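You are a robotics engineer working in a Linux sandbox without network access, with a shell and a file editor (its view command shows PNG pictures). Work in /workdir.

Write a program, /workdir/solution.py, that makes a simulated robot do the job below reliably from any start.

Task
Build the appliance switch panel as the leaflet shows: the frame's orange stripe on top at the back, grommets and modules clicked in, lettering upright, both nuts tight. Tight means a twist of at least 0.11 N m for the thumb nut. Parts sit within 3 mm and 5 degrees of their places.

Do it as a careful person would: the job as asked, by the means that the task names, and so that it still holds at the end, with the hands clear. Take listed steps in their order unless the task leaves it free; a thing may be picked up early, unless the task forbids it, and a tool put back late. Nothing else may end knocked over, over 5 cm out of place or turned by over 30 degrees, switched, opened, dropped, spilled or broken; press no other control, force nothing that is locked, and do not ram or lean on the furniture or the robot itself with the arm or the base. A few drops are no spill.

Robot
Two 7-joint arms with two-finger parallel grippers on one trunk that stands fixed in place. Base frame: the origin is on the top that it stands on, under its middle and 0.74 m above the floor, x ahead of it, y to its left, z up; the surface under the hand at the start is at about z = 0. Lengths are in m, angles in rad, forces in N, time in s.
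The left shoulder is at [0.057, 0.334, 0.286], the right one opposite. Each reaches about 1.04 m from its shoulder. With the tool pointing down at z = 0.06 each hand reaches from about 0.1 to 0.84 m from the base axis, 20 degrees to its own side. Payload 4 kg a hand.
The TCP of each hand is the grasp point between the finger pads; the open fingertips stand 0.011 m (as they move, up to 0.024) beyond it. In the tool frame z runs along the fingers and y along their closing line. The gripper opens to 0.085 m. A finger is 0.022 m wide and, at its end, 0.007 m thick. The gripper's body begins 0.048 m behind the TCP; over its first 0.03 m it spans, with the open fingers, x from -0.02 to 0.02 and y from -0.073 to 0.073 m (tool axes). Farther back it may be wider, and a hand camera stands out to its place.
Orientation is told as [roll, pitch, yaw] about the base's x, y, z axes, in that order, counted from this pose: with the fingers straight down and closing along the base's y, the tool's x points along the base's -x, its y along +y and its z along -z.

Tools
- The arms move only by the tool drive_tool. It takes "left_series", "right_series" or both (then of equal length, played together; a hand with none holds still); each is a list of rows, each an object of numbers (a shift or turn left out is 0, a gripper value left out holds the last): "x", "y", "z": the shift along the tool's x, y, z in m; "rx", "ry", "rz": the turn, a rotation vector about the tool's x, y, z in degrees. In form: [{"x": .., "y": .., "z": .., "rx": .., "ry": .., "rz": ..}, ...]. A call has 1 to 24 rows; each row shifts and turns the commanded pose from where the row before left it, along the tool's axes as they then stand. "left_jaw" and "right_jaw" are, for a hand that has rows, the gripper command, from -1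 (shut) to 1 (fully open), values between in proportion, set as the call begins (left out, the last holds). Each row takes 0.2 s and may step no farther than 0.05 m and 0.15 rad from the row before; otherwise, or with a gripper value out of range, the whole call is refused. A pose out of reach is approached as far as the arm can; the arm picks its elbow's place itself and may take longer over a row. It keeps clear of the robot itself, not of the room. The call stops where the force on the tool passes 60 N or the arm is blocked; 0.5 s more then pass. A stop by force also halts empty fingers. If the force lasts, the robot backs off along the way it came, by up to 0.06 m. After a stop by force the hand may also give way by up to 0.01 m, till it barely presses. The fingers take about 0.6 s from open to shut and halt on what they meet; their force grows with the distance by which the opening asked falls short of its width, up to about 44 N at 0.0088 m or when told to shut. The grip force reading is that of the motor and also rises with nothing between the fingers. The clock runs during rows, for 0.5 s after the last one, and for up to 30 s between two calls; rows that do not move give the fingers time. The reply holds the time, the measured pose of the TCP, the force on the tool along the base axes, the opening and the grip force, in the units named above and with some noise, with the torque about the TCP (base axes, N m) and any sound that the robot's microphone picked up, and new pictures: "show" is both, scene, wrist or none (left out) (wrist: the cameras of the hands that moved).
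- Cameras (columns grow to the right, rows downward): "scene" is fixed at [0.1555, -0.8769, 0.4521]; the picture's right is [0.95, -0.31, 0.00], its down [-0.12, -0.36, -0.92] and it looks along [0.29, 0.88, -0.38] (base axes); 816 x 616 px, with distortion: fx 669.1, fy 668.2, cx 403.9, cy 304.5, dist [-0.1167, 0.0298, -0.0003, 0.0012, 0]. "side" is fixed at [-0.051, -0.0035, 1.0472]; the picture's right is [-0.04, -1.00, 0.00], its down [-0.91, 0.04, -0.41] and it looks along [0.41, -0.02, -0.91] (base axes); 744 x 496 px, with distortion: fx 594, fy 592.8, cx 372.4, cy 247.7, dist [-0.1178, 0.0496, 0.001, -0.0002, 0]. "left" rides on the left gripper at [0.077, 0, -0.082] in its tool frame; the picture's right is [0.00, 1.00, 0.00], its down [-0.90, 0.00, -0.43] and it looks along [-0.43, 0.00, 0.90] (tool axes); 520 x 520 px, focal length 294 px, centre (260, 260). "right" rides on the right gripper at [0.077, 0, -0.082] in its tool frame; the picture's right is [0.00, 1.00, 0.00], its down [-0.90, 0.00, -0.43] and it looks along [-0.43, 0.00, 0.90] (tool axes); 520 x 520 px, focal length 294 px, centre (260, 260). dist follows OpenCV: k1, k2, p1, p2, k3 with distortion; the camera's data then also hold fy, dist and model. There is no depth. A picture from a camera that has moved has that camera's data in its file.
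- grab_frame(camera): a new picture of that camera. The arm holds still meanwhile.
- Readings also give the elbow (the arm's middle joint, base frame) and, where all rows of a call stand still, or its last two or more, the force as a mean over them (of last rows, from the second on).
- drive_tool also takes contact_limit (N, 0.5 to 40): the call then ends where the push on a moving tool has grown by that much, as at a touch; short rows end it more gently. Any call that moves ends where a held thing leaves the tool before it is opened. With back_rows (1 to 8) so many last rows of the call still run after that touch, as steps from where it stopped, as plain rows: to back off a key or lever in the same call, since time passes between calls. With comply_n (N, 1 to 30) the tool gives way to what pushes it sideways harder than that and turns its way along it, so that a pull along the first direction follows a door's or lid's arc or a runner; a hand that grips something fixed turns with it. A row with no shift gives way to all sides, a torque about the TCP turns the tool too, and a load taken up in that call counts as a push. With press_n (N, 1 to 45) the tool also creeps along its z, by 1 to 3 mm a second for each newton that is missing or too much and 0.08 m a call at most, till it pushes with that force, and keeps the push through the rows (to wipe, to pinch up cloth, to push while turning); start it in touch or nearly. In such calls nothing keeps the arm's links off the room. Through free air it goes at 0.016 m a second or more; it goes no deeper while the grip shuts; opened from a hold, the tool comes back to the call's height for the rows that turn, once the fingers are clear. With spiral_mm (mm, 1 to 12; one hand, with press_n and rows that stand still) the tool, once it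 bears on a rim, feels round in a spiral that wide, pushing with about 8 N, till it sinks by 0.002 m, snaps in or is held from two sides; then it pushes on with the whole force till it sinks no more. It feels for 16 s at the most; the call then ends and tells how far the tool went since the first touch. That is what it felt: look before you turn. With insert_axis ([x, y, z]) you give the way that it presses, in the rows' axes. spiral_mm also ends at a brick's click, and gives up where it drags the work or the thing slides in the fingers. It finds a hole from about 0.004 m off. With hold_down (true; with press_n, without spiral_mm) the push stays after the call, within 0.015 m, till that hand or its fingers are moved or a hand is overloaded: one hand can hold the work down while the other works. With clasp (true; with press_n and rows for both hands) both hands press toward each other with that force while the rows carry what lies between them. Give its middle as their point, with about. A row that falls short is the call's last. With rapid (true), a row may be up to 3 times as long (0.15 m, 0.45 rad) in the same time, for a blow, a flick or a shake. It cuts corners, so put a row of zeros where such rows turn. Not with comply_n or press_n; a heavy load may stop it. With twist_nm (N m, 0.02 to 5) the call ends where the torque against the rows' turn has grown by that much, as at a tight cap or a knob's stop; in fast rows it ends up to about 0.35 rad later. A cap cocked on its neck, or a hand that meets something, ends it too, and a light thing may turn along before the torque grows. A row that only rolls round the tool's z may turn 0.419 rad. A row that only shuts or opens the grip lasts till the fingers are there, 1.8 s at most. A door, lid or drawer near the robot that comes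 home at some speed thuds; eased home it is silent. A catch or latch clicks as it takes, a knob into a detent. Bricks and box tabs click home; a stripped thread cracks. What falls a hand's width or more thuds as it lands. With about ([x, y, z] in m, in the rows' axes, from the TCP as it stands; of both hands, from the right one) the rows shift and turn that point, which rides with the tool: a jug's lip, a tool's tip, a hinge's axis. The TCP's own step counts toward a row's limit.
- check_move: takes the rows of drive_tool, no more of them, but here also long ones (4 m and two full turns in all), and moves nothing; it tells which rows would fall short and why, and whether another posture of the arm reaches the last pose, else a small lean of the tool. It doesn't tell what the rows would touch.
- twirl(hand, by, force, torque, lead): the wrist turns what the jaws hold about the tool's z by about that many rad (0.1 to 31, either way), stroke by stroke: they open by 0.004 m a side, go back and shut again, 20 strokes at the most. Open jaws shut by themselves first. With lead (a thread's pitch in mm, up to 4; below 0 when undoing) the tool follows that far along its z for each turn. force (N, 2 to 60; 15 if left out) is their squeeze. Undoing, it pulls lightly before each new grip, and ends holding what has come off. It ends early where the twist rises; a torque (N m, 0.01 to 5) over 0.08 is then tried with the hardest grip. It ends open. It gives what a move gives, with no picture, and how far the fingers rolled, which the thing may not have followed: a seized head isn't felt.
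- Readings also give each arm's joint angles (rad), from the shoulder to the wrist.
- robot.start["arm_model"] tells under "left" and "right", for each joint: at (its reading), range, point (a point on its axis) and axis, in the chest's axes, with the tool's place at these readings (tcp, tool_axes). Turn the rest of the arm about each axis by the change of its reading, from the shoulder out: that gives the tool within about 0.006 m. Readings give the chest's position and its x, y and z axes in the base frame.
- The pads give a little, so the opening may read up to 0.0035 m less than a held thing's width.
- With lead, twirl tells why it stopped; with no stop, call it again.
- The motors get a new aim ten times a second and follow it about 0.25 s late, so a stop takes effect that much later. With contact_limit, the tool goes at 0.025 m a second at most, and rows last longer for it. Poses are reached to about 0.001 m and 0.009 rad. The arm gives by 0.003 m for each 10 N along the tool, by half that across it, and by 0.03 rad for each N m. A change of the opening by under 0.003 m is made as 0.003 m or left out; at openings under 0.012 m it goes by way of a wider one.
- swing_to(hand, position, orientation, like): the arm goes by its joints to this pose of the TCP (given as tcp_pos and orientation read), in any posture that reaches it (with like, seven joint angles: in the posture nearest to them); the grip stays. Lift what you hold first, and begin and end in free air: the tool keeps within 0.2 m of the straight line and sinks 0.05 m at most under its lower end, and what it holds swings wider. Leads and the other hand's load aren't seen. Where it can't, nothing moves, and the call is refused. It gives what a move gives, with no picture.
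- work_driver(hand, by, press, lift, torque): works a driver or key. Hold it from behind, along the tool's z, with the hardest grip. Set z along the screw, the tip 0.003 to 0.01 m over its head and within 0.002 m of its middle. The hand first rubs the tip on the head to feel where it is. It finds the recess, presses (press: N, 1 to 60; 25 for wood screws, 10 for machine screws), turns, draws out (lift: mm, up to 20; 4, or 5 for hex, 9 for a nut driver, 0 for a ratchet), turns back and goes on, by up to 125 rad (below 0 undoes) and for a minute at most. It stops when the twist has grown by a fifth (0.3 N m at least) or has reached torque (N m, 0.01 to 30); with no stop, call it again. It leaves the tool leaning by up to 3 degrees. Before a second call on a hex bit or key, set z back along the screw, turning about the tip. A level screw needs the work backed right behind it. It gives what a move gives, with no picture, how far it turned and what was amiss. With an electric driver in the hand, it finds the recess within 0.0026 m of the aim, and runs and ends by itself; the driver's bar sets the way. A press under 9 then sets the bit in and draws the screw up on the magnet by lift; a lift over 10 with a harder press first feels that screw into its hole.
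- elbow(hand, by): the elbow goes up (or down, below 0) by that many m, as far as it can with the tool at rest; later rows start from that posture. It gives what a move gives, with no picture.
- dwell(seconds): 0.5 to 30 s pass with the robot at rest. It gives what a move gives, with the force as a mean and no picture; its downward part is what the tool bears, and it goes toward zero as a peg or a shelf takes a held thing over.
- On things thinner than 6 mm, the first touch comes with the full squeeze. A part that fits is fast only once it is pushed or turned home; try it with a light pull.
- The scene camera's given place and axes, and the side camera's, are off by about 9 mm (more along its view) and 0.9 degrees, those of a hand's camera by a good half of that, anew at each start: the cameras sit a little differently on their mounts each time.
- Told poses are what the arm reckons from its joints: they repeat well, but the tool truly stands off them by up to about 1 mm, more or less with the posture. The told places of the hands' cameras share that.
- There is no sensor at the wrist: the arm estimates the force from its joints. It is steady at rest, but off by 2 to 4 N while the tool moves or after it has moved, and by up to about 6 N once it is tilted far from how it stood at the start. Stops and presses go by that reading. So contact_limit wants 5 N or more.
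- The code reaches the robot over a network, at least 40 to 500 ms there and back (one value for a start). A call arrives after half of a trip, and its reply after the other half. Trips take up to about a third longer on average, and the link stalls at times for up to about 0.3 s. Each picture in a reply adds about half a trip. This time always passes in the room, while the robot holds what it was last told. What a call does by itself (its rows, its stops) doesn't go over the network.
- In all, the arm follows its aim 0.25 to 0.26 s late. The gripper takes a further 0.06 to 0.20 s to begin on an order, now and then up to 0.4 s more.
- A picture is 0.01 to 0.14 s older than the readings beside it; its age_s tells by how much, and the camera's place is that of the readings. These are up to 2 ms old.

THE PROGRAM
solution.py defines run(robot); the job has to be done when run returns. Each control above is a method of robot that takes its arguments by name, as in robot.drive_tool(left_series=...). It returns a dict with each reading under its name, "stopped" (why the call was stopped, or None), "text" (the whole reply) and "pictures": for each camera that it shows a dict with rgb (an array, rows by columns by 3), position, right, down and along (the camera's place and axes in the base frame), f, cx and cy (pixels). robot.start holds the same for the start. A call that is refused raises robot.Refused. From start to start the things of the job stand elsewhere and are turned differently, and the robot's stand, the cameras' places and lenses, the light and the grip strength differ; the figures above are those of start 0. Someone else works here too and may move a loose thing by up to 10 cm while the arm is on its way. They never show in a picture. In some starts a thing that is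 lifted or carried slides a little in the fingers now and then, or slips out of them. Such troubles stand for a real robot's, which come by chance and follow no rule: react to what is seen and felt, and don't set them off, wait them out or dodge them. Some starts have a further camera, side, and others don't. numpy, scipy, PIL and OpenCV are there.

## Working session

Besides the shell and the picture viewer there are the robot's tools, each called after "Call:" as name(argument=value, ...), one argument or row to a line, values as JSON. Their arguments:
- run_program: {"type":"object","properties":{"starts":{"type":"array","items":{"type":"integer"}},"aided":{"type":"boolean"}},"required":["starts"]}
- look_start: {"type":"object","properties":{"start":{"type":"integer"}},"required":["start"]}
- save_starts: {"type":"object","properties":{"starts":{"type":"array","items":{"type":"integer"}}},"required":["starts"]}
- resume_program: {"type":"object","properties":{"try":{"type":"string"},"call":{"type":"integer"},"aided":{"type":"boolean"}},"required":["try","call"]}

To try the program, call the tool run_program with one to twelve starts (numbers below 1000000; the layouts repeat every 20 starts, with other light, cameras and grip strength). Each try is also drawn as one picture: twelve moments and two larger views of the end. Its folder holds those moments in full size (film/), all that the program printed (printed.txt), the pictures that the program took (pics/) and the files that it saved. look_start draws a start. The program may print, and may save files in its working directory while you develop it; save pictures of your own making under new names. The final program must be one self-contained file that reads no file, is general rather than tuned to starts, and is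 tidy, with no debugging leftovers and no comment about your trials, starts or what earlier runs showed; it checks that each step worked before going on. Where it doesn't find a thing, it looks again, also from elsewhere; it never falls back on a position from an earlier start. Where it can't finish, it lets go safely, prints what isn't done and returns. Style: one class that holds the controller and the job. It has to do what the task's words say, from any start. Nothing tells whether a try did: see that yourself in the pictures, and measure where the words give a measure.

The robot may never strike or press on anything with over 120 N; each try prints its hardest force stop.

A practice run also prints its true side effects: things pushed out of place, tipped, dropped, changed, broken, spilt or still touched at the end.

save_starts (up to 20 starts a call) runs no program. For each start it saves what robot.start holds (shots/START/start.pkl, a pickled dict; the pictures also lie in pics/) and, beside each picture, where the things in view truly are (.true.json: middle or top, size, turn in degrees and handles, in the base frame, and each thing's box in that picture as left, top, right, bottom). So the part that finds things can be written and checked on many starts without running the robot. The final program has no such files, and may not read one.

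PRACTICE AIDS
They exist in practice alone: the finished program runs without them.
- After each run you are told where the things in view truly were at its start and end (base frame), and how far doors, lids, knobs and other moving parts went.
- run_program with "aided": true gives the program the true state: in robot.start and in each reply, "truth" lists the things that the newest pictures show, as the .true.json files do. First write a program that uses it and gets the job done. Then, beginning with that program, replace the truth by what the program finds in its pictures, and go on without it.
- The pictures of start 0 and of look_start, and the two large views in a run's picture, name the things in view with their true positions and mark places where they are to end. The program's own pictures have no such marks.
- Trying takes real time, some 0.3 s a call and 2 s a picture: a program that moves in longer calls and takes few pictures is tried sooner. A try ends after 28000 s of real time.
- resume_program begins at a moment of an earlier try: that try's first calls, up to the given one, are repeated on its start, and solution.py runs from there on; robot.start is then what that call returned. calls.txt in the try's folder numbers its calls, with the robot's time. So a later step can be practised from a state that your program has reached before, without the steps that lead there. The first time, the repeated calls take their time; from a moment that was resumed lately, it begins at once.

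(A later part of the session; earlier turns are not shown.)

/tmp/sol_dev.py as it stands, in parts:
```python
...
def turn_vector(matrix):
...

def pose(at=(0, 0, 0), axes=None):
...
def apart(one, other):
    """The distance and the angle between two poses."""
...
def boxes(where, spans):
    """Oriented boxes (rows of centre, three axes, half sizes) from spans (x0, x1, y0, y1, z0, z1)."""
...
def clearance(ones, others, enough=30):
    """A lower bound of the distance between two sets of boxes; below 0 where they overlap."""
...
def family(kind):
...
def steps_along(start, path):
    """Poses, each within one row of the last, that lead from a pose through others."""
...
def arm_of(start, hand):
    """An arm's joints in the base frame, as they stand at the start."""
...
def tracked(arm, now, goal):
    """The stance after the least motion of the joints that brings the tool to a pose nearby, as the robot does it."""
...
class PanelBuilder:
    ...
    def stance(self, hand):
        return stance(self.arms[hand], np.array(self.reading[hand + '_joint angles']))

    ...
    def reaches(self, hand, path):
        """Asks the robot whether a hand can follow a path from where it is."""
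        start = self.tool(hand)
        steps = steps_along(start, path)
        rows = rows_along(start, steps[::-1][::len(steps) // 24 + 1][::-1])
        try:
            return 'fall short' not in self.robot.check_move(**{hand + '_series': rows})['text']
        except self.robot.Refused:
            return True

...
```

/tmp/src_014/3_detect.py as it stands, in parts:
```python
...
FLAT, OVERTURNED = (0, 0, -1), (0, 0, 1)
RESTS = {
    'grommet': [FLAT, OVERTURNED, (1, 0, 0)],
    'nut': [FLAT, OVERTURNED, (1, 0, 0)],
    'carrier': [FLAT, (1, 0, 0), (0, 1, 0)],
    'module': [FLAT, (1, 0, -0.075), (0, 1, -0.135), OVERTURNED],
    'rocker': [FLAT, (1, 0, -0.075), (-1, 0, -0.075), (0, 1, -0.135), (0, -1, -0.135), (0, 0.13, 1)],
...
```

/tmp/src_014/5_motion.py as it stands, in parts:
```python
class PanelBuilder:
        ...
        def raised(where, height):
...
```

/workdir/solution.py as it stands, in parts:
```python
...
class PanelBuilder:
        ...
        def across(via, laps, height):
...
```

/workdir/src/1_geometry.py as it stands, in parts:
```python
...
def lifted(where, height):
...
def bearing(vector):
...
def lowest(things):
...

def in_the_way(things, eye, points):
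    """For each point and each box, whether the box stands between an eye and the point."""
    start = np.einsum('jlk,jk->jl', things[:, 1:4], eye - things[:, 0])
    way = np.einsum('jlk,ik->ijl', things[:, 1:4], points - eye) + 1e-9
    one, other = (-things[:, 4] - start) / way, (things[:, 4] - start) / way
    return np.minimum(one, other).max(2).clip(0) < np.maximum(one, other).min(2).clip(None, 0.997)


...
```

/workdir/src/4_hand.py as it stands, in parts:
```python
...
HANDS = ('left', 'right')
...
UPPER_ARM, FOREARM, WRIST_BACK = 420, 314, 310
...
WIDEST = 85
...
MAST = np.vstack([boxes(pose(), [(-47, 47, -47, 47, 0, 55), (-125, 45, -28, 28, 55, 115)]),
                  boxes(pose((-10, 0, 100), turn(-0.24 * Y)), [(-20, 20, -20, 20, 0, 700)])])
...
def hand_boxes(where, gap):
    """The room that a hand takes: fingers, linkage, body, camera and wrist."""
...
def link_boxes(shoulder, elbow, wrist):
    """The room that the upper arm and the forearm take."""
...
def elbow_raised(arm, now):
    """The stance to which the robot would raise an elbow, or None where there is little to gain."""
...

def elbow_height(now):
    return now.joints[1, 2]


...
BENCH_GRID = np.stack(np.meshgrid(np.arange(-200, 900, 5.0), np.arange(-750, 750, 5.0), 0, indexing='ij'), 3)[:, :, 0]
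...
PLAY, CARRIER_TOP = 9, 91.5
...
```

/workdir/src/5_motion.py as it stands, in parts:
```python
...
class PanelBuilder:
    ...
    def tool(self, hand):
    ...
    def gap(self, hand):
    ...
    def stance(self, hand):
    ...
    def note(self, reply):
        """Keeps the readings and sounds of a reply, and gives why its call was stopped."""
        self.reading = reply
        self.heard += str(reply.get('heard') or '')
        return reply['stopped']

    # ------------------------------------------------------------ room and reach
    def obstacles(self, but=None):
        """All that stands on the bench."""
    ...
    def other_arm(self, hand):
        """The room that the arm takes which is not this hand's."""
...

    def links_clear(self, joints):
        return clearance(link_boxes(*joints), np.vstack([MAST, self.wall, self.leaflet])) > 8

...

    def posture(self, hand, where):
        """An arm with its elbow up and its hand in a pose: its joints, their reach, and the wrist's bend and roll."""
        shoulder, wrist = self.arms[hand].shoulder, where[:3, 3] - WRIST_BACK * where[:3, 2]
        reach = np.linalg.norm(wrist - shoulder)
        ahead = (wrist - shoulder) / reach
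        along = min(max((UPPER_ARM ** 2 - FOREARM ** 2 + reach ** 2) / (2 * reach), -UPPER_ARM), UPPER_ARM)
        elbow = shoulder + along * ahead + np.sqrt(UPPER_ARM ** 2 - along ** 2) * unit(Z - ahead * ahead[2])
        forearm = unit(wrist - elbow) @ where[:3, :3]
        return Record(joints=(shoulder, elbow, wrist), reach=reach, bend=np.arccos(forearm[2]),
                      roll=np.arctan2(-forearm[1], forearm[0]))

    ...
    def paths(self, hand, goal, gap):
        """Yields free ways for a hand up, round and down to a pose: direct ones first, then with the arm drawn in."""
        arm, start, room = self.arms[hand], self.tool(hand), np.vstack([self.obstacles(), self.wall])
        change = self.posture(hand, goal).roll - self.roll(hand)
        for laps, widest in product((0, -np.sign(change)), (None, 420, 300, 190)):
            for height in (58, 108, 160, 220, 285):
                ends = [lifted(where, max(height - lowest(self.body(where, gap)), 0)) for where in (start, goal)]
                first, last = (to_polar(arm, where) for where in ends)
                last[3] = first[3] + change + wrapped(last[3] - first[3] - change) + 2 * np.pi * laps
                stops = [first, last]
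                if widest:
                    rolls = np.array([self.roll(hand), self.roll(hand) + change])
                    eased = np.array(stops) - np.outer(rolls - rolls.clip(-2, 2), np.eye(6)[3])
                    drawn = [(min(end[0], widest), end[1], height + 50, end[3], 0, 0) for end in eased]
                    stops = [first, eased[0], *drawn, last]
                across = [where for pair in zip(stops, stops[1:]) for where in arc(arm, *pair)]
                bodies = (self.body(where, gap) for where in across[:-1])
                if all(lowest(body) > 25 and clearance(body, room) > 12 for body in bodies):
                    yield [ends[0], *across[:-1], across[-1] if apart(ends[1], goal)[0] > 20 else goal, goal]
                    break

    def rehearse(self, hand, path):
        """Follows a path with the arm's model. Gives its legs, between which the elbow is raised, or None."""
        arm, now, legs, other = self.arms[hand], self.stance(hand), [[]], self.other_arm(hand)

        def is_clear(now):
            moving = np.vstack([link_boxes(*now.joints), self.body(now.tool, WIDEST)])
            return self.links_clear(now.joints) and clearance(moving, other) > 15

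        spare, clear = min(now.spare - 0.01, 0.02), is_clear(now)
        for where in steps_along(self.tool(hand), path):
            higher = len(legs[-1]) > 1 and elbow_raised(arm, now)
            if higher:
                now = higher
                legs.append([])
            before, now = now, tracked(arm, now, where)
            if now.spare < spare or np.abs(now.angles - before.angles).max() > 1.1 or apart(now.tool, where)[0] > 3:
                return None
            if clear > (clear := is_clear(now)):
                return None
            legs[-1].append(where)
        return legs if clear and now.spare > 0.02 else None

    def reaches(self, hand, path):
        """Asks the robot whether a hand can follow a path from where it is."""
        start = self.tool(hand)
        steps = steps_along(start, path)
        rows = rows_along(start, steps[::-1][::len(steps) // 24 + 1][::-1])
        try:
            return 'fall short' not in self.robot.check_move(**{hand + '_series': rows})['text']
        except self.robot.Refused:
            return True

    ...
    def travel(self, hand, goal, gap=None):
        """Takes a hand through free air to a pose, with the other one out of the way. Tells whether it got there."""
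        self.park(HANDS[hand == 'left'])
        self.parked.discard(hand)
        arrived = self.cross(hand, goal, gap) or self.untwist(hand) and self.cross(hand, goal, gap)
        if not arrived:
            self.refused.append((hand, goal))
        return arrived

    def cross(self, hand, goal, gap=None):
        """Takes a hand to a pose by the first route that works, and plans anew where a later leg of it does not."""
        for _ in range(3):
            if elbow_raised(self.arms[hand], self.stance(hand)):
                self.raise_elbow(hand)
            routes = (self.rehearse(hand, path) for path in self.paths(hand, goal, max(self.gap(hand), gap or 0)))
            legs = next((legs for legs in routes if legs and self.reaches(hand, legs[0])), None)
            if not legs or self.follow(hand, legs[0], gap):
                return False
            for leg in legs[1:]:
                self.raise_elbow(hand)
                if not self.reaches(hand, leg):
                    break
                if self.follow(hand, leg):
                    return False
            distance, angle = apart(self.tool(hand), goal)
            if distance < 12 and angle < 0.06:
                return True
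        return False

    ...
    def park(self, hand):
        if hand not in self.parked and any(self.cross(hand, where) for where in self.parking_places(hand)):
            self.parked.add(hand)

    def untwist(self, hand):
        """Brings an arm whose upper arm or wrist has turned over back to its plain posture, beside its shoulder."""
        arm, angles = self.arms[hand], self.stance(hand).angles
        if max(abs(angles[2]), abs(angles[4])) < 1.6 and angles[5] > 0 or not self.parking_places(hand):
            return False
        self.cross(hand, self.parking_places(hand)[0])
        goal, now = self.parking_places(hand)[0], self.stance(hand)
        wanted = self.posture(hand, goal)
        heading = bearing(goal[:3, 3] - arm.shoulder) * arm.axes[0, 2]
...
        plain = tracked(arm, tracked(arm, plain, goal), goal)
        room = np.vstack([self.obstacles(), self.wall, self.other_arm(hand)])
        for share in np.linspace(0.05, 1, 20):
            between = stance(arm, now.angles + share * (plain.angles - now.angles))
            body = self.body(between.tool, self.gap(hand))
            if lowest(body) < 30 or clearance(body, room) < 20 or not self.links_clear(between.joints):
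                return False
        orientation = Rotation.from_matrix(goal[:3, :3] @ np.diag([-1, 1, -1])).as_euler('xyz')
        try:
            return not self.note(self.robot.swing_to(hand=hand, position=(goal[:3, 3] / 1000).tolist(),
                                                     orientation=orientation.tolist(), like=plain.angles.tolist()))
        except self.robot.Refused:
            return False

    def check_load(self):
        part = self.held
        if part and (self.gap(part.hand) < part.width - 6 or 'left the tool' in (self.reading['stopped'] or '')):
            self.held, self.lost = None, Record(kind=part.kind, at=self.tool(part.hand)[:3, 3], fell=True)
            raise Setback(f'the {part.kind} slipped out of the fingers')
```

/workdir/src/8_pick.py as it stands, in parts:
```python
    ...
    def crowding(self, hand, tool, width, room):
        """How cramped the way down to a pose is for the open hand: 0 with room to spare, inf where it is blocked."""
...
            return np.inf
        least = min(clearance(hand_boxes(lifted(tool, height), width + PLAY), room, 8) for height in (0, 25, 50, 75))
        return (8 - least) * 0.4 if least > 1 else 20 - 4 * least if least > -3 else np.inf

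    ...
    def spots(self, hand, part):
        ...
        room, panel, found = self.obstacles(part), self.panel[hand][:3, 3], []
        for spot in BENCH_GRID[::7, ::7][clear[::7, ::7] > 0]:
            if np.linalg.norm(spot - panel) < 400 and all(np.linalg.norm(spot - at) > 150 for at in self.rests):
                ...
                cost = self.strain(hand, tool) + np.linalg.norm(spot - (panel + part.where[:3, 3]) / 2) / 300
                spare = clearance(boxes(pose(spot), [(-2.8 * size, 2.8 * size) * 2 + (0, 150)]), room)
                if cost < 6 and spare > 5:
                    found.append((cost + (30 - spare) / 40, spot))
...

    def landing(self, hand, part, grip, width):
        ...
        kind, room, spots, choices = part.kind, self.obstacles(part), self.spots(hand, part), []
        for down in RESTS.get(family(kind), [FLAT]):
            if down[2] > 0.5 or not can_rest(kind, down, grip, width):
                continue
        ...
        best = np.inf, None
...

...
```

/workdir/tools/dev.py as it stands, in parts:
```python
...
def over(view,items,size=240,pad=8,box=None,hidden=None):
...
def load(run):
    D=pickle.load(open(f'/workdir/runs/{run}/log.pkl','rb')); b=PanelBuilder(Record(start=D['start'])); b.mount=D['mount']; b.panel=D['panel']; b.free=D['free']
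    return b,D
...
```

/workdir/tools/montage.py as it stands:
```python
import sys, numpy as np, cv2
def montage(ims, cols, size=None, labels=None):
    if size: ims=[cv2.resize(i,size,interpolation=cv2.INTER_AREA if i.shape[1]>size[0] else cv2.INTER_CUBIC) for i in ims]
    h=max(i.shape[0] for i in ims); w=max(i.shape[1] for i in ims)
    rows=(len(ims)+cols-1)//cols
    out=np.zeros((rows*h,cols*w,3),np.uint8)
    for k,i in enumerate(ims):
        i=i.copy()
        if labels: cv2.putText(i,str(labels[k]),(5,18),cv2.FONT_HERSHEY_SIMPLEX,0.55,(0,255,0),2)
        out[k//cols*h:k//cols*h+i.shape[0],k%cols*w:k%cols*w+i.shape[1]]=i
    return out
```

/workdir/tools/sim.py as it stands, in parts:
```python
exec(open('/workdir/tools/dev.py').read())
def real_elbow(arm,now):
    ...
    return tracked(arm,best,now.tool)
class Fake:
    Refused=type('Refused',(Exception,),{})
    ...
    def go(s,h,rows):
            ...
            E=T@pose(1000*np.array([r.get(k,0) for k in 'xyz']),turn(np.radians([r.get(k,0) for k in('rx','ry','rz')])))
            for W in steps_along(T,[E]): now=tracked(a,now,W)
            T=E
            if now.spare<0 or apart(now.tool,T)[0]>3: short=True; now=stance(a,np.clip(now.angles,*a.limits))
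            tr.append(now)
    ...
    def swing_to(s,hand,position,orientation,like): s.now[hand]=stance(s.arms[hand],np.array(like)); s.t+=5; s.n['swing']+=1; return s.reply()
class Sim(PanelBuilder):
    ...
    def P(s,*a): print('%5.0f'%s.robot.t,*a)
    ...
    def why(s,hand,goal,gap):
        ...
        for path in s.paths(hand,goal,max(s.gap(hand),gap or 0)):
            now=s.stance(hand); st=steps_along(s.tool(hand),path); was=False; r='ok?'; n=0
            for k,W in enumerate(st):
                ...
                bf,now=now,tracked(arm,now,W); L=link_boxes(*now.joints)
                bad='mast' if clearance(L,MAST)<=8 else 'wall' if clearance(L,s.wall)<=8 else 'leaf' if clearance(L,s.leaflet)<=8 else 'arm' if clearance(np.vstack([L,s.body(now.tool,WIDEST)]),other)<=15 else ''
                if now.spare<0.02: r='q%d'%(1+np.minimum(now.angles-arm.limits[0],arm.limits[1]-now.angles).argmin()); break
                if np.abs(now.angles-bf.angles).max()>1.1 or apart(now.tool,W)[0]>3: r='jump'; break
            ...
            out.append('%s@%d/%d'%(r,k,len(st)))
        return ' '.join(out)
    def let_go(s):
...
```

```bash
cd /workdir; export OMP_NUM_THREADS=1; python3 - <<'E'
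p='/workdir/src/5_motion.py'; s=open(p).read()
a=s.index('                stops = [first, last]\n'); b=s.index('                across = [')
s=s[:a]+'''                drawn = [(min(end[0], widest), end[1], height + 50, end[3] - roll + np.clip(roll, -2, 2), 0, 0)
                         for end, roll in zip((first, last), rolls) if widest]
                stops = [first, *drawn, last]
'''+s[b:]
s=s.replace('''        change = self.posture(hand, goal).roll - self.roll(hand)
''','''        rolls = self.roll(hand), self.posture(hand, goal).roll
        change = rolls[1] - rolls[0]
''')
s=s.replace("        spare, clear = min(now.spare - 0.01, 0.02), is_clear(now)\n","        clear = is_clear(now)\n")
s=s.replace("if now.spare < spare or","if now.spare < -0.3 or")
open(p,'w').write(s)
p='/workdir/src/8_pick.py'; s=open(p).read()
s=s.replace('''        for down in RESTS.get(family(kind), [FLAT]):
''','''        for down in {(side * x, side * y, z) for x, y, z in RESTS.get(family(kind), [FLAT]) for side in (1, -1)}:
''')
s=s.replace('''                spare = clearance(boxes(pose(spot), [(-2.8''','''                cost += sum(max(250 - np.hypot(*(spot - post)[:2]), 0) for post in posts) / 25
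                spare = clearance(boxes(pose(spot), [(-2.8''')
s=s.replace('''        for spot in BENCH_GRID[::7, ::7]''','''        posts = [0 * Z] + [arm.shoulder for arm in self.arms.values()]
        for spot in BENCH_GRID[::7, ::7]''')
s=s.replace("if cost < 6 and spare > 5:","if cost < 9 and spare > 5:")
open(p,'w').write(s)
p='/workdir/tools/sim.py'; s=open(p).read()
s=s.replace("for W in steps_along(T,[E]): now=tracked(a,now,W)","for W in steps_along(T,[E]): now=sat_tracked(a,now,W)")
s=s.replace("if now.spare<0 or apart(now.tool,T)[0]>3: short=True; now=stance(a,np.clip(now.angles,*a.limits))","if apart(now.tool,T)[0]>3 or apart(now.tool,T)[1]>0.02: short=True")
s=s.replace("class Fake:","""def sat_tracked(arm,now,goal):
    for share in (0.5,1,1,1):
        e=np.r_[(goal-now.tool)[:3,3]/1000,turn_vector(goal[:3,:3]@now.tool[:3,:3].T)]; J=now.jacobian.copy()
        for _ in range(2):
            st=J.T@np.linalg.solve(J@J.T+1e-5*np.eye(6),e); J[:,((now.angles>=arm.limits[1]-1e-6)&(st>0))|((now.angles<=arm.limits[0]+1e-6)&(st<0))]=0
        now=stance(arm,np.clip(now.angles+share*st.clip(-.6,.6),*arm.limits))
    return now
class Fake:""")
s=s.replace("if now.spare<0.02: r=","if now.spare<(0.02 if k==len(st)-1 else -0.3): r=")
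open(p,'w').write(s)
E
timeout 570 python3 tools/sim.py 0 0 016_start{9,2,4,8,5} 014_start{3,11,14} 013_start7 012_start1 2>&1 | cut -c1-230 | head -70
```

```text
== 016_start9 18 parts
    5 no route left [-213.  580.  220.] [ 0.  0. -1.] [-0.5  0.3 -0.8  1.6  0.2  1.3  2.9] [448. 308. 299.] 
    9 no route left [-213.  580.  220.] [ 0.  0. -1.] [-0.5  0.3 -0.8  1.6  0.2  1.3  2.9] [448. 308. 299.] 
   12 no route left [-213.  580.  220.] [ 0.  0. -1.] [-0.5  0.3 -0.8  1.6  0.2  1.3  2.9] [448. 308. 299.] 
   17 no route left [-213.  580.  220.] [ 0.  0. -1.] [-0.5  0.3 -0.8  1.6  0.2  1.3  2.9] [448. 308. 299.] 
   22 no route left [-213.  580.  220.] [ 0.  0. -1.] [-0.5  0.3 -0.8  1.6  0.2  1.3  2.9] [448. 308. 299.] 
   37 no route left [334. -40. 257.] [-0.23 -0.02 -0.97] [-0.5  0.3 -0.8  1.6  0.2  1.3  2.9] [448. 308. 299.] 
   37 no route left [335. -60. 257.] [-0.22  0.07 -0.97] [-0.5  0.3 -0.8  1.6  0.2  1.3  2.9] [448. 308. 299.] 
  131 no route left [119. 202. 143.] [-0.02  0.48 -0.88] [-0.2 -0.6  1.7  1.9  0.7  1.2  1.3] [-213.  580.  220.] q7@31/32 wall@28/62
  139 no route left [119. 202. 143.] [-0.02  0.48 -0.88] [-2.4  0.2 -0.   1.9  0.   1.   0.8] [-213.  580.  220.] mast@28/32 q7@43/70
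  156 surveyed
  388 no route left [-94. 666. 220.] [ 0.  0. -1.] [ 0.9  0.5 -0.1  1.7  0.1  0.9 -0.3] [317. -40. 150.] jump@31/36 q7@41/83
  474 no route right [207. 130.  92.] [ 0.78 -0.28 -0.56] [ 1.2  0.7  0.   2.1 -1.5  0.5 -0.7] [103. 154.  27.] mast@8/15 mast@25/31 arm@29/36 mast@27/33 arm@42/55 q7@56/81 q7@55/82 q7@59/79
  770 no route left [-76.  93. 110.] [-0.  0. -1.] [-1.5  0.3  0.6  1.9 -0.2  1.  -0.2] [-94. 666. 220.] mast@60/62 q7@19/31
Trying again, since the left hand found no way to the red carrier.
  785 no route left [ 275. -257.   87.] [ 0.83 -0.15 -0.54] [ 0.2 -1.5 -2.   1.8 -0.5  1.2 -1.8] [-90.  96.  27.] arm@27/30 q7@48/75
  801 no route left [ 275. -257.   87.] [ 0.83 -0.15 -0.54] [-2.   0.2 -0.   1.9  0.   1.  -2. ] [-94. 666. 220.] mast@45/54 q7@65/101
The panel is built.
   fitted 18 t 930 picks 32 {'calls': 380, 'rows': 2215, 'elbow': 25, 'swing': 2, 'short': 0} cpu 19
== 016_start2 18 parts
  138 surveyed
The panel is built.
   fitted 18 t 866 picks 30 {'calls': 354, 'rows': 2173, 'elbow': 14, 'swing': 0, 'short': 0} cpu 14
== 016_start4 18 parts
  147 surveyed
  507 no route right [346. 230.  92.] [ 0.83 -0.   -0.56] [ 1.1  1.1 -0.5  1.3  1.2  1.1  1.1] [347. 230.  27.] arm@29/33 mast@31/38 mast@39/44 arm@46/49 q7@22/33 q7@25/43 q7@25/49 q7@26/54
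The panel is built.
   fitted 18 t 698 picks 24 {'calls': 292, 'rows': 1691, 'elbow': 12, 'swing': 0, 'short': 0} cpu 9
== 016_start8 18 parts
  140 surveyed
The panel is built.
   fitted 18 t 660 picks 23 {'calls': 281, 'rows': 1503, 'elbow': 18, 'swing': 0, 'short': 0} cpu 8
== 016_start5 16 parts
    2 no route right [388.   2. 345.] [-0.23  0.   -0.97] [-0.5  0.3 -0.7  1.5  0.2  1.4  2.9] [ 457. -296.  327.] arm@7/10 arm@13/21 arm@17/21 arm@18/22 q7@5/49 q7@21/65 q7@24/66 q7@24/68
    2 no route right [342. -48. 345.] [ 0.    0.23 -0.97] [-0.5  0.3 -0.7  1.5  0.2  1.4  2.9] [ 457. -296.  327.] arm@11/14 arm@17/21 arm@18/21 arm@20/23 q7@5/37 q7@22/57 q7@24/57 q7@24/59
    2 no route right [338.  48. 345.] [ 0.   -0.23 -0.97] [-0.5  0.3 -0.7  1.5  0.2  1.4  2.9] [ 457. -296.  327.] arm@23/38 arm@24/40 arm@34/41 arm@37/43 arm@8/14 arm@22/38 q7@28/39 q7@32/41
  153 surveyed
Stopped, since no grommet was found. Not fitted: grommet, frame, blue rocker, yellow rocker, green rocker, black rocker, fuse module, fuse module, fuse module, fuse module, brown carrier, red carrier, brown carrier, red carrier, c
   fitted 1 t 181 picks 1 {'calls': 45, 'rows': 519, 'elbow': 4, 'swing': 0, 'short': 0} cpu 3
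== 014_start3 18 parts
   67 no route left [233. 325. 215.] [-0.23  0.   -0.97] [ 0.7  0.3  0.6  1.9  0.1  1.  -1.7] [432. 323. 215.] q7@37/38 q7@40/41 q7@41/42 q7@42/43 q7@13/14 q7@21/35 q7@22/36 q7@26/37
  146 surveyed
  386 no route right [337. 211. 102.] [-0.44  0.47 -0.76] [ 0.7 -0.8  1.5  1.9  0.8  1.4  0. ] [  86. -699.  220.] q1@34/35 q1@32/33 q1@34/35 q1@38/39 q7@26/35 q7@21/37 q7@22/39 q7@25/43
Trying again, since the right hand found no way to the fuse module.
  507 no route right [303. 190.  95.] [-0.67  0.24 -0.7 ] [ 1.7  1.   0.3  1.6  0.8  0.7 -2.2] [274. 195.  27.] ok?@14/15 ok?@24/25 ok?@26/27 ok?@28/29 q7@18/53 q7@27/68 q7@28/72 q7@29/76
  507 no route right [335. 186.  95.] [-0.55  0.46 -0.7 ] [ 1.7  1.   0.3  1.6  0.8  0.7 -2.2] [274. 195.  27.] ok?@15/16 ok?@26/27 ok?@27/28 ok?@31/32 q7@18/56 q7@27/71 q7@28/74 q7@29/78
  507 no route right [370. 186.  95.] [-0.55  0.46 -0.7 ] [ 1.7  1.   0.3  1.6  0.8  0.7 -2.2] [274. 195.  27.] ok?@15/16 ok?@26/27 ok?@27/28 ok?@31/32 q7@19/56 q7@27/71 q7@28/74 q7@29/78
  507 no route right [405. 186.  95.] [-0.55  0.46 -0.7 ] [ 1.7  1.   0.3  1.6  0.8  0.7 -2.2] [274. 195.  27.] ok?@15/16 ok?@26/27 ok?@28/29 ok?@32/33 q7@19/56 q7@27/71 q7@28/75 q7@29/79
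  507 no route right [335. 221.  95.] [-0.55  0.46 -0.7 ] [ 1.7  1.   0.3  1.6  0.8  0.7 -2.2] [274. 195.  27.] ok?@15/16 ok?@25/26 ok?@28/29 ok?@32/33 q7@18/56 q7@27/71 q7@28/75 q7@29/79
  507 no route right [325. 195. 103.] [ 0.  0. -1.] [ 1.7  1.   0.3  1.6  0.8  0.7 -2.2] [274. 195.  27.] ok?@8/9 ok?@19/20 ok?@23/24 ok?@26/27 q7@16/50 q7@26/63 q7@27/68 q7@28/73
  507 no route right [325. 195. 103.] [ 0.  0. -1.] [ 1.7  1.   0.3  1.6  0.8  0.7 -2.2] [274. 195.  27.] ok?@19/20 ok?@28/29 ok?@33/34 ok?@38/39 q7@18/36 q7@27/48 q7@27/53 q7@29/58
  507 no route right [325. 195. 103.] [ 0.  0. -1.] [ 1.7  1.   0.3  1.6  0.8  0.7 -2.2] [274. 195.  27.] ok?@18/19 ok?@27/28 ok?@29/30 ok?@32/33 ok?@35/36 q7@44/59 q7@45/61 q7@45/64
  507 no route right [290. 230. 103.] [ 0.  0. -1.] [ 1.7  1.   0.3  1.6  0.8  0.7 -2.2] [274. 195.  27.] arm@2/9 ok?@19/20 ok?@22/23 ok?@26/27 arm@3/50 q7@26/64 q7@27/68 q7@28/73
  507 no route right [290. 230. 103.] [ 0.  0. -1.] [ 1.7  1.   0.3  1.6  0.8  0.7 -2.2] [274. 195.  27.] ok?@19/20 ok?@27/28 ok?@33/34 ok?@38/39 arm@3/36 q7@26/47 q7@27/53 q7@29/58
  507 no route right [290. 230. 103.] [ 0.  0. -1.] [ 1.7  1.   0.3  1.6  0.8  0.7 -2.2] [274. 195.  27.] ok?@35/36 ok?@42/43 ok?@44/45 q7@47/48 arm@2/19 q7@27/45 q7@28/47 q7@30/50
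  507 no route right [290. 160. 103.] [ 0.  0. -1.] [ 1.7  1.   0.3  1.6  0.8  0.7 -2.2] [274. 195.  27.] ok?@8/9 ok?@17/18 ok?@21/22 ok?@24/25 q7@16/50 q7@26/62 q7@27/67 q7@28/71
  507 no route right [290. 160. 103.] [ 0.  0. -1.] [ 1.7  1.   0.3  1.6  0.8  0.7 -2.2] [274. 195.  27.] ok?@19/20 ok?@27/28 ok?@32/33 ok?@36/37 q7@18/36 q7@26/47 q7@27/52 q7@29/56
  507 no route right [290. 160. 103.] [ 0.  0. -1.] [ 1.7  1.   0.3  1.6  0.8  0.7 -2.2] [274. 195.  27.] ok?@18/19 ok?@27/28 ok?@29/30 ok?@31/32 ok?@35/36 q7@44/59 q7@45/61 q7@45/63
  507 no route right [395. 160. 103.] [ 0.  0. -1.] [ 1.7  1.   0.3  1.6  0.8  0.7 -2.2] [274. 195.  27.] ok?@8/9 ok?@20/21 ok?@23/24 ok?@27/28 q7@17/50 q7@26/63 q7@27/68 q7@29/73
  507 no route right [395. 160. 103.] [ 0.  0. -1.] [ 1.7  1.   0.3  1.6  0.8  0.7 -2.2] [274. 195.  27.] ok?@19/20 ok?@28/29 ok?@33/34 ok?@38/39 q7@19/36 q7@27/48 q7@28/53 q7@29/58
  507 no route right [395. 160. 103.] [ 0.  0. -1.] [ 1.7  1.   0.3  1.6  0.8  0.7 -2.2] [274. 195.  27.] ok?@18/19 ok?@27/28 ok?@29/30 ok?@33/34 q7@35/36 q7@43/57 q7@44/59 q7@44/63
  507 no route right [255. 195. 103.] [ 0.  0. -1.] [ 1.7  1.   0.3  1.6  0.8  0.7 -2.2] [274. 195.  27.] ok?@8/9 ok?@16/17 ok?@21/22 ok?@25/26 q7@16/50 q7@25/63 q7@27/67 q7@28/72
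  507 no route right [255. 195. 103.] [ 0.  0. -1.] [ 1.7  1.   0.3  1.6  0.8  0.7 -2.2] [274. 195.  27.] ok?@19/20 ok?@26/27 ok?@32/33 ok?@37/38 q7@17/36 q7@25/46 q7@27/52 q7@28/57
  507 no route right [255. 195. 103.] [ 0.  0. -1.] [ 1.7  1.   0.3  1.6  0.8  0.7 -2.2] [274. 195.  27.] ok?@35/36 ok?@39/40 ok?@43/44 q7@46/47 q7@18/19 q7@26/41 q7@28/45 q7@29/48
Stopped, since no place was found to set the fuse module down. Not fitted: fuse module, fuse module, brown carrier, red carrier, brown carrier, red carrier, cover, nut, nut
  507 no route right [325. 195. 103.] [ 0.  0. -1.] [ 1.7  1.   0.3  1.6  0.8  0.7 -2.2] [274. 195.  27.] ok?@8/9 ok?@19/20 ok?@23/24 ok?@26/27 q7@16/50 q7@26/63 q7@27/68 q7@28/73
  507 no route right [325. 195. 103.] [ 0.  0. -1.] [ 1.7  1.   0.3  1.6  0.8  0.7 -2.2] [274. 195.  27.] ok?@19/20 ok?@28/29 ok?@33/34 ok?@38/39 q7@18/36 q7@27/48 q7@27/53 q7@29/58
  507 no route right [325. 195. 103.] [ 0.  0. -1.] [ 1.7  1.   0.3  1.6  0.8  0.7 -2.2] [274. 195.  27.] ok?@18/19 ok?@27/28 ok?@29/30 ok?@32/33 ok?@35/36 q7@44/59 q7@45/61 q7@45/64
  507 no route right [290. 230. 103.] [ 0.  0. -1.] [ 1.7  1.   0.3  1.6  0.8  0.7 -2.2] [274. 195.  27.] arm@2/9 ok?@19/20 ok?@22/23 ok?@26/27 arm@3/50 q7@26/64 q7@27/68 q7@28/73
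  507 no route right [290. 230. 103.] [ 0.  0. -1.] [ 1.7  1.   0.3  1.6  0.8  0.7 -2.2] [274. 195.  27.] ok?@19/20 ok?@27/28 ok?@33/34 ok?@38/39 arm@3/36 q7@26/47 q7@27/53 q7@29/58
```

```bash
cd /workdir; export OMP_NUM_THREADS=1; python3 - <<'E'
p='/workdir/src/1_geometry.py'; s=open(p).read()
s=s.replace('''def in_the_way(''','''def keeps_clear(margins):
    """Whether the margins along a way stay above zero or, where it begins in a tight place, hardly shrink."""
    best = -np.inf
    for margin in margins:
        best = max(best, margin)
        if margin < min(best - 6, 0):
            return False
    return True


def in_the_way(''')
open(p,'w').write(s)
p='/workdir/src/4_hand.py'; s=open(p).read()
s=s.replace('''def elbow_height(now):''','''def is_plain(now):
    """Whether neither the upper arm nor the wrist has turned over."""
    return now.angles[1] > -0.1 and abs(now.angles[2]) < 1.2 and abs(now.angles[4]) < 2 and now.angles[5] > 0


def elbow_height(now):''')
open(p,'w').write(s)
p='/workdir/src/5_motion.py'; s=open(p).read()
a=s.index('    def links_clear'); b=s.index('    def posture')
s=s[:a]+'''    def leeway(self, joints, body, other):
        """The room that an arm has to spare toward the mast, the wall, the leaflet and the other arm."""
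        links = link_boxes(*joints)
        return min(clearance(links, np.vstack([MAST, self.wall, self.leaflet])) - 8,
                   clearance(np.vstack([links, body]), other) - 12)

    def has_room(self, hand, where):
        """Whether an arm has room for a pose of its hand, once the other one is parked."""
        upper_arm = boxes(pose(self.arms[HANDS[hand == 'left']].shoulder), [(-70, 70, -70, 70, 0, UPPER_ARM)])
        return self.leeway(self.posture(hand, where).joints, hand_boxes(where, WIDEST), upper_arm) > 4

'''+s[b:]
s=s.replace('''                bodies = (self.body(where, gap) for where in across[:-1])
                if all(lowest(body) > 25 and clearance(body, room) > 12 for body in bodies):
''','''                bodies = (self.body(where, gap) for where in ends[:1] + across[:-1])
                if keeps_clear(min(lowest(body) - 25, clearance(body, room) - 12) for body in bodies):
''')
a=s.index('    def rehearse'); b=s.index('    def reaches')
s=s[:a]+'''    def rehearse(self, hand, path):
        """Follows a path with the arm's model. Gives its last stance and its legs, between which the elbow is raised."""
        arm, other, stances, legs = self.arms[hand], self.other_arm(hand), [self.stance(hand)], [[]]
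        for where in steps_along(self.tool(hand), path):
            higher = len(legs[-1]) > 1 and elbow_raised(arm, stances[-1])
            if higher:
                stances.append(higher)
                legs.append([])
            now = tracked(arm, stances[-1], where)
            if now.spare < -0.3 or np.abs(now.angles - stances[-1].angles).max() > 1.1 or apart(now.tool, where)[0] > 3:
                return None
            stances.append(now)
            legs[-1].append(where)
        margins = (self.leeway(one.joints, self.body(one.tool, WIDEST), other) for one in stances)
        return Record(legs=legs, last=now) if now.spare > 0.02 and keeps_clear(margins) else None

    def route(self, hand, goal, gap):
        """The legs of a way to a pose, if possible one that leaves the arm in its plain posture."""
        fallback = None
        for path in self.paths(hand, goal, gap):
            trial = self.rehearse(hand, path)
            if trial and (is_plain(trial.last) or not fallback) and self.reaches(hand, trial.legs[0]):
                if is_plain(trial.last):
                    return trial.legs
                fallback = trial.legs
        return fallback

'''+s[b:]
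s=s.replace('''            routes = (self.rehearse(hand, path) for path in self.paths(hand, goal, max(self.gap(hand), gap or 0)))
            legs = next((legs for legs in routes if legs and self.reaches(hand, legs[0])), None)
''','''            legs = self.route(hand, goal, max(self.gap(hand), gap or 0))
''')
s=s.replace('''            self.parked.add(hand)
''','''            self.parked.add(hand)
            self.untwist(hand)
''')
s=s.replace('''        self.parked.discard(hand)
        arrived = self.cross(hand, goal, gap) or self.untwist(hand) and self.cross(hand, goal, gap)
        if not arrived:''','''        self.parked.discard(hand)
        arrived = self.cross(hand, goal, gap)
        if not arrived and not is_plain(self.stance(hand)):
            self.park(hand)
            self.parked.discard(hand)
            arrived = self.cross(hand, goal, gap)
        if not arrived:''')
a=s.index('    def untwist'); b=s.index('    def check_load')
s=s[:a]+'''    def untwist(self, hand):
        """Swings a parked arm back to its plain posture, where there is room for that."""
        arm, now, goal = self.arms[hand], self.stance(hand), self.tool(hand)
        if is_plain(now):
            return
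        wanted, heading = self.posture(hand, goal), bearing(goal[:3, 3] - arm.shoulder) * arm.axes[0, 2]
        plain = stance(arm, np.array([heading, 0.3, 0, 1.8, 0, wanted.bend, wanted.roll * arm.roll_sign]))
        plain = tracked(arm, tracked(arm, plain, goal), goal)
        room, other = np.vstack([self.obstacles(), self.wall]), self.other_arm(hand)
        for angles in np.linspace(now.angles, plain.angles, 20):
            between = stance(arm, angles)
            body = self.body(between.tool, self.gap(hand))
            if lowest(body) < 30 or clearance(body, room) < 20 or self.leeway(between.joints, body, other) < 10:
                return
        with suppress(self.robot.Refused):
            self.note(self.robot.swing_to(hand=hand, position=self.reading[hand + '_tcp_pos'],
                                          orientation=self.reading[hand + '_orientation'], like=plain.angles.tolist()))

'''+s[b:]
open(p,'w').write(s)
p='/workdir/src/8_pick.py'; s=open(p).read()
s=s.replace("        if lowest(hand_boxes(tool, width + PLAY)) < 0.3 or not self.has_room(hand, tool):\n            return np.inf\n","""        if lowest(hand_boxes(tool, width + PLAY)) < 0.3:
            return np.inf
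        if not (self.has_room(hand, tool) and self.has_room(hand, lifted(tool, 75))):
            return np.inf
""")
open(p,'w').write(s)
p='/workdir/tools/sim.py'; s=open(p).read()
s=s.replace("bad='mast' if clearance(L,MAST)<=8 else 'wall' if clearance(L,s.wall)<=8 else 'leaf' if clearance(L,s.leaflet)<=8 else 'arm' if clearance(np.vstack([L,s.body(now.tool,WIDEST)]),other)<=15 else ''","bad='mast' if clearance(L,MAST)<=8 else 'wall' if clearance(L,s.wall)<=8 else 'leaf' if clearance(L,s.leaflet)<=8 else 'arm' if clearance(np.vstack([L,s.body(now.tool,WIDEST)]),other)<=12 else ''").replace("was=False; r=","was=True; r=")
s=s.replace("return ' '.join(out)","return ' '.join(out[:5])")
s=s.replace("        return r\n    def why","        elif not is_plain(s.stance(hand)): s.P('twisted',hand,goal[:3,3].round(),goal[:3,2],s.stance(hand).angles.round(1))\n        return r\n    def why")
open(p,'w').write(s)
E
timeout 570 python3 tools/sim.py 0 0 016_start{9,2,4,8,6} 014_start{3,11,14} 013_start7 012_start1 2>&1 | cut -c1-200 | head -70
```

```text
== 016_start9 18 parts
   92 twisted left [-11. 113. 222.] [-0.16 -0.16 -0.97] [ 1.8 -0.2  0.1  2.4 -0.2  0.8  0.7]
  105 twisted left [-213.  580.  220.] [ 0.  0. -1.] [-0.2 -0.6  1.7  1.9  0.7  1.2  1.3]
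  120 twisted right [ 125. -160.  214.] [-0.16  0.16 -0.97] [ 0.2 -0.2 -0.5  2.4 -0.4  1.   1.9]
  155 no route left [119. 202. 143.] [-0.02  0.48 -0.88] [-2.4  0.2 -0.   1.9  0.   1.   2. ] [-213.  580.  220.] mast@27/32 wall@26/62
  171 surveyed
  219 twisted left [-94. 666. 220.] [ 0.  0. -1.] [ 0.3 -0.4  2.   1.9  0.4  1.1 -0.7]
  420 twisted left [-94. 666. 220.] [ 0.  0. -1.] [ 0.2 -0.5  1.8  1.9  0.6  1.2 -0.5]
  574 twisted left [218. 115. 102.] [ 0.06  0.34 -0.94] [-1.3 -0.8 -2.   2.1 -0.5  1.   1.3]
  579 no route left [ 276. -255.   89.] [ 0.86 -0.31 -0.41] [-1.4 -0.9 -2.1  2.2 -0.7  0.8  1.4] [218. 115.  27.] mast@1/24 mast@1/24 mast@1/31 mast@1/26 mast@1/41
  579 no route left [-213.  580.  220.] [ 0.  0. -1.] [-1.4 -0.9 -2.1  2.2 -0.7  0.8  1.4] [218. 115.  27.] mast@1/33 mast@1/33
  579 no route left [ 276. -255.   89.] [ 0.86 -0.31 -0.41] [-1.4 -0.9 -2.1  2.2 -0.7  0.8  1.4] [218. 115.  27.] mast@1/24 mast@1/24 mast@1/31 mast@1/26 mast@1/41
  579 no route left [ 301. -286.   89.] [-0.7  -0.59 -0.41] [-1.4 -0.9 -2.1  2.2 -0.7  0.8  1.4] [218. 115.  27.] mast@1/19 mast@1/22 mast@1/23 mast@1/25 mast@1/47
  579 no route left [-213.  580.  220.] [ 0.  0. -1.] [-1.4 -0.9 -2.1  2.2 -0.7  0.8  1.4] [218. 115.  27.] mast@1/33 mast@1/33
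  579 no route left [ 301. -286.   89.] [-0.7  -0.59 -0.41] [-1.4 -0.9 -2.1  2.2 -0.7  0.8  1.4] [218. 115.  27.] mast@1/19 mast@1/22 mast@1/23 mast@1/25 mast@1/47
  579 no route left [ 297. -283.   89.] [-0.46 -0.79 -0.41] [-1.4 -0.9 -2.1  2.2 -0.7  0.8  1.4] [218. 115.  27.] mast@1/18 mast@1/22 mast@1/22 mast@1/23 mast@1/50
  579 no route left [-213.  580.  220.] [ 0.  0. -1.] [-1.4 -0.9 -2.1  2.2 -0.7  0.8  1.4] [218. 115.  27.] mast@1/33 mast@1/33
  579 no route left [ 297. -283.   89.] [-0.46 -0.79 -0.41] [-1.4 -0.9 -2.1  2.2 -0.7  0.8  1.4] [218. 115.  27.] mast@1/18 mast@1/22 mast@1/22 mast@1/23 mast@1/50
  579 no route left [ 276. -290.   89.] [ 0.86 -0.31 -0.41] [-1.4 -0.9 -2.1  2.2 -0.7  0.8  1.4] [218. 115.  27.] mast@1/24 mast@1/32 mast@1/33 mast@1/28 mast@1/41
  579 no route left [-213.  580.  220.] [ 0.  0. -1.] [-1.4 -0.9 -2.1  2.2 -0.7  0.8  1.4] [218. 115.  27.] mast@1/33 mast@1/33
  579 no route left [ 276. -290.   89.] [ 0.86 -0.31 -0.41] [-1.4 -0.9 -2.1  2.2 -0.7  0.8  1.4] [218. 115.  27.] mast@1/24 mast@1/32 mast@1/33 mast@1/28 mast@1/41
  579 no route left [ 241. -255.   89.] [ 0.86 -0.31 -0.41] [-1.4 -0.9 -2.1  2.2 -0.7  0.8  1.4] [218. 115.  27.] mast@1/24 mast@1/28 mast@1/41 mast@1/64
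  579 no route left [-213.  580.  220.] [ 0.  0. -1.] [-1.4 -0.9 -2.1  2.2 -0.7  0.8  1.4] [218. 115.  27.] mast@1/33 mast@1/33
  579 no route left [ 241. -255.   89.] [ 0.86 -0.31 -0.41] [-1.4 -0.9 -2.1  2.2 -0.7  0.8  1.4] [218. 115.  27.] mast@1/24 mast@1/28 mast@1/41 mast@1/64
  579 no route left [395.  90.  96.] [ 0.  0. -1.] [-1.4 -0.9 -2.1  2.2 -0.7  0.8  1.4] [218. 115.  27.] mast@1/8 mast@1/15 mast@1/13 mast@1/15 mast@1/50
  579 no route left [-213.  580.  220.] [ 0.  0. -1.] [-1.4 -0.9 -2.1  2.2 -0.7  0.8  1.4] [218. 115.  27.] mast@1/33 mast@1/33
  579 no route left [395.  90.  96.] [ 0.  0. -1.] [-1.4 -0.9 -2.1  2.2 -0.7  0.8  1.4] [218. 115.  27.] mast@1/8 mast@1/15 mast@1/13 mast@1/15 mast@1/50
  579 no route left [395.  90.  96.] [ 0.  0. -1.] [-1.4 -0.9 -2.1  2.2 -0.7  0.8  1.4] [218. 115.  27.] mast@1/19 mast@1/24 mast@1/24 mast@1/27 mast@1/36
  579 no route left [-213.  580.  220.] [ 0.  0. -1.] [-1.4 -0.9 -2.1  2.2 -0.7  0.8  1.4] [218. 115.  27.] mast@1/33 mast@1/33
  579 no route left [395.  90.  96.] [ 0.  0. -1.] [-1.4 -0.9 -2.1  2.2 -0.7  0.8  1.4] [218. 115.  27.] mast@1/19 mast@1/24 mast@1/24 mast@1/27 mast@1/36
  579 no route left [395.  90.  96.] [ 0.  0. -1.] [-1.4 -0.9 -2.1  2.2 -0.7  0.8  1.4] [218. 115.  27.] mast@1/19 mast@1/24 mast@1/22 mast@1/22 mast@1/37
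  579 no route left [-213.  580.  220.] [ 0.  0. -1.] [-1.4 -0.9 -2.1  2.2 -0.7  0.8  1.4] [218. 115.  27.] mast@1/33 mast@1/33
  579 no route left [395.  90.  96.] [ 0.  0. -1.] [-1.4 -0.9 -2.1  2.2 -0.7  0.8  1.4] [218. 115.  27.] mast@1/19 mast@1/24 mast@1/22 mast@1/22 mast@1/37
  579 no route left [ 290. -295.   96.] [ 0.  0. -1.] [-1.4 -0.9 -2.1  2.2 -0.7  0.8  1.4] [218. 115.  27.] mast@1/15 mast@1/16 mast@1/18 mast@1/20 mast@1/52
  579 no route left [-213.  580.  220.] [ 0.  0. -1.] [-1.4 -0.9 -2.1  2.2 -0.7  0.8  1.4] [218. 115.  27.] mast@1/33 mast@1/33
  579 no route left [ 290. -295.   96.] [ 0.  0. -1.] [-1.4 -0.9 -2.1  2.2 -0.7  0.8  1.4] [218. 115.  27.] mast@1/15 mast@1/16 mast@1/18 mast@1/20 mast@1/52
  579 no route left [ 290. -295.   96.] [ 0.  0. -1.] [-1.4 -0.9 -2.1  2.2 -0.7  0.8  1.4] [218. 115.  27.] mast@1/21 mast@1/29 mast@1/32 mast@1/34 mast@1/37
  579 no route left [-213.  580.  220.] [ 0.  0. -1.] [-1.4 -0.9 -2.1  2.2 -0.7  0.8  1.4] [218. 115.  27.] mast@1/33 mast@1/33
  579 no route left [ 290. -295.   96.] [ 0.  0. -1.] [-1.4 -0.9 -2.1  2.2 -0.7  0.8  1.4] [218. 115.  27.] mast@1/21 mast@1/29 mast@1/32 mast@1/34 mast@1/37
  579 no route left [ 290. -295.   96.] [ 0.  0. -1.] [-1.4 -0.9 -2.1  2.2 -0.7  0.8  1.4] [218. 115.  27.] mast@1/21 mast@1/25 mast@1/28 mast@1/30 mast@1/37
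  579 no route left [-213.  580.  220.] [ 0.  0. -1.] [-1.4 -0.9 -2.1  2.2 -0.7  0.8  1.4] [218. 115.  27.] mast@1/33 mast@1/33
  579 no route left [ 290. -295.   96.] [ 0.  0. -1.] [-1.4 -0.9 -2.1  2.2 -0.7  0.8  1.4] [218. 115.  27.] mast@1/21 mast@1/25 mast@1/28 mast@1/30 mast@1/37
  579 no route left [ 290. -330.   96.] [ 0.  0. -1.] [-1.4 -0.9 -2.1  2.2 -0.7  0.8  1.4] [218. 115.  27.] mast@1/16 mast@1/17 mast@1/19 mast@1/21 mast@1/52
  579 no route left [-213.  580.  220.] [ 0.  0. -1.] [-1.4 -0.9 -2.1  2.2 -0.7  0.8  1.4] [218. 115.  27.] mast@1/33 mast@1/33
  579 no route left [ 290. -330.   96.] [ 0.  0. -1.] [-1.4 -0.9 -2.1  2.2 -0.7  0.8  1.4] [218. 115.  27.] mast@1/16 mast@1/17 mast@1/19 mast@1/21 mast@1/52
  579 no route left [ 290. -330.   96.] [ 0.  0. -1.] [-1.4 -0.9 -2.1  2.2 -0.7  0.8  1.4] [218. 115.  27.] mast@1/21 mast@1/30 mast@1/33 mast@1/35 mast@1/37
  579 no route left [-213.  580.  220.] [ 0.  0. -1.] [-1.4 -0.9 -2.1  2.2 -0.7  0.8  1.4] [218. 115.  27.] mast@1/33 mast@1/33
  579 no route left [ 290. -330.   96.] [ 0.  0. -1.] [-1.4 -0.9 -2.1  2.2 -0.7  0.8  1.4] [218. 115.  27.] mast@1/21 mast@1/30 mast@1/33 mast@1/35 mast@1/37
  579 no route left [ 290. -330.   96.] [ 0.  0. -1.] [-1.4 -0.9 -2.1  2.2 -0.7  0.8  1.4] [218. 115.  27.] mast@1/21 mast@1/27 mast@1/30 mast@1/32 mast@1/37
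  579 no route left [-213.  580.  220.] [ 0.  0. -1.] [-1.4 -0.9 -2.1  2.2 -0.7  0.8  1.4] [218. 115.  27.] mast@1/33 mast@1/33
  579 no route left [ 290. -330.   96.] [ 0.  0. -1.] [-1.4 -0.9 -2.1  2.2 -0.7  0.8  1.4] [218. 115.  27.] mast@1/21 mast@1/27 mast@1/30 mast@1/32 mast@1/37
  579 no route left [ 220. -295.   96.] [ 0.  0. -1.] [-1.4 -0.9 -2.1  2.2 -0.7  0.8  1.4] [218. 115.  27.] mast@1/15 mast@1/17 mast@1/16 mast@1/20 mast@1/52
  579 no route left [-213.  580.  220.] [ 0.  0. -1.] [-1.4 -0.9 -2.1  2.2 -0.7  0.8  1.4] [218. 115.  27.] mast@1/33 mast@1/33
  579 no route left [ 220. -295.   96.] [ 0.  0. -1.] [-1.4 -0.9 -2.1  2.2 -0.7  0.8  1.4] [218. 115.  27.] mast@1/15 mast@1/17 mast@1/16 mast@1/20 mast@1/52
  579 no route left [ 220. -295.   96.] [ 0.  0. -1.] [-1.4 -0.9 -2.1  2.2 -0.7  0.8  1.4] [218. 115.  27.] mast@1/21 mast@1/29 mast@1/29 mast@1/32 mast@1/37
  579 no route left [-213.  580.  220.] [ 0.  0. -1.] [-1.4 -0.9 -2.1  2.2 -0.7  0.8  1.4] [218. 115.  27.] mast@1/33 mast@1/33
  579 no route left [ 220. -295.   96.] [ 0.  0. -1.] [-1.4 -0.9 -2.1  2.2 -0.7  0.8  1.4] [218. 115.  27.] mast@1/21 mast@1/29 mast@1/29 mast@1/32 mast@1/37
Stopped, since no place was found to set the fuse module down. Not fitted: fuse module, fuse module, brown carrier, red carrier, brown carrier, red carrier, cover, nut, nut
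  579 no route left [395.  90.  96.] [ 0.  0. -1.] [-1.4 -0.9 -2.1  2.2 -0.7  0.8  1.4] [218. 115.  27.] mast@1/8 mast@1/15 mast@1/13 mast@1/15 mast@1/50
  579 no route left [-213.  580.  220.] [ 0.  0. -1.] [-1.4 -0.9 -2.1  2.2 -0.7  0.8  1.4] [218. 115.  27.] mast@1/33 mast@1/33
  579 no route left [395.  90.  96.] [ 0.  0. -1.] [-1.4 -0.9 -2.1  2.2 -0.7  0.8  1.4] [218. 115.  27.] mast@1/8 mast@1/15 mast@1/13 mast@1/15 mast@1/50
  579 no route left [395.  90.  96.] [ 0.  0. -1.] [-1.4 -0.9 -2.1  2.2 -0.7  0.8  1.4] [218. 115.  27.] mast@1/19 mast@1/24 mast@1/24 mast@1/27 mast@1/36
  579 no route left [-213.  580.  220.] [ 0.  0. -1.] [-1.4 -0.9 -2.1  2.2 -0.7  0.8  1.4] [218. 115.  27.] mast@1/33 mast@1/33
  579 no route left [395.  90.  96.] [ 0.  0. -1.] [-1.4 -0.9 -2.1  2.2 -0.7  0.8  1.4] [218. 115.  27.] mast@1/19 mast@1/24 mast@1/24 mast@1/27 mast@1/36
  579 no route left [395.  90.  96.] [ 0.  0. -1.] [-1.4 -0.9 -2.1  2.2 -0.7  0.8  1.4] [218. 115.  27.] mast@1/19 mast@1/24 mast@1/22 mast@1/22 mast@1/37
  579 no route left [-213.  580.  220.] [ 0.  0. -1.] [-1.4 -0.9 -2.1  2.2 -0.7  0.8  1.4] [218. 115.  27.] mast@1/33 mast@1/33
  579 no route left [395.  90.  96.] [ 0.  0. -1.] [-1.4 -0.9 -2.1  2.2 -0.7  0.8  1.4] [218. 115.  27.] mast@1/19 mast@1/24 mast@1/22 mast@1/22 mast@1/37
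  579 no route left [ 290. -295.   96.] [ 0.  0. -1.] [-1.4 -0.9 -2.1  2.2 -0.7  0.8  1.4] [218. 115.  27.] mast@1/15 mast@1/16 mast@1/18 mast@1/20 mast@1/52
  579 no route left [-213.  580.  220.] [ 0.  0. -1.] [-1.4 -0.9 -2.1  2.2 -0.7  0.8  1.4] [218. 115.  27.] mast@1/33 mast@1/33
  579 no route left [ 290. -295.   96.] [ 0.  0. -1.] [-1.4 -0.9 -2.1  2.2 -0.7  0.8  1.4] [218. 115.  27.] mast@1/15 mast@1/16 mast@1/18 mast@1/20 mast@1/52
```

```bash
cd /workdir; export OMP_NUM_THREADS=1; cat > /tmp/sw.py <<'E'
exec(open('/workdir/tools/dev.py').read())
for run in sorted(glob.glob('/workdir/runs/01[456]*')):
    D=pickle.load(open(run+'/log.pkl','rb')); last=D['start']; arms={h:arm_of(last,h) for h in HANDS}
    for name,tag,k,r in D.get('calls',[]):
        if name=='check_move': continue
        if name=='swing_to':
            h=k['hand']; q0=np.array(last[h+'_joint angles']); q1=np.array(r[h+'_joint angles'])
            print(run[-10:],h[0],'dq',np.round(q1-q0,2),'off like',np.round(q1-k['like'],2),'dt %.1f'%(r['time']-last['time']),r['stopped'],'err %.1f'%(1000*np.linalg.norm(np.subtract(r[h+'_tcp_pos'],k['position']))))
        last=r
E
python3 /tmp/sw.py | cut -c1-220 | head -30; grep -h swing runs/01[3456]*/calls.txt | cut -c1-260 | head
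```

```text
015_start9 l dq [ 1.66  1.43 -0.94 -0.22  0.86 -0.25  2.71] off like [-0.07  0.06 -0.45  0.09  0.01  0.21  0.51] dt 8.8 None err 0.5
015_start9 r dq [ 0.33  0.4  -0.36 -0.04 -0.39 -0.08  0.93] off like [ 0.69 -0.45  1.16  0.58 -0.08 -0.16  1.34] dt 3.6 None err 0.5
53 124.1 s swing_to
150 285.1 s swing_to
165 329.6 s swing_to
45 111.2 s swing_to
57 134.6 s swing_to
273 491.9 s swing_to
362 621.5 s swing_to
570 948.1 s swing_to
45 111.8 s swing_to
57 134.1 s swing_to
```

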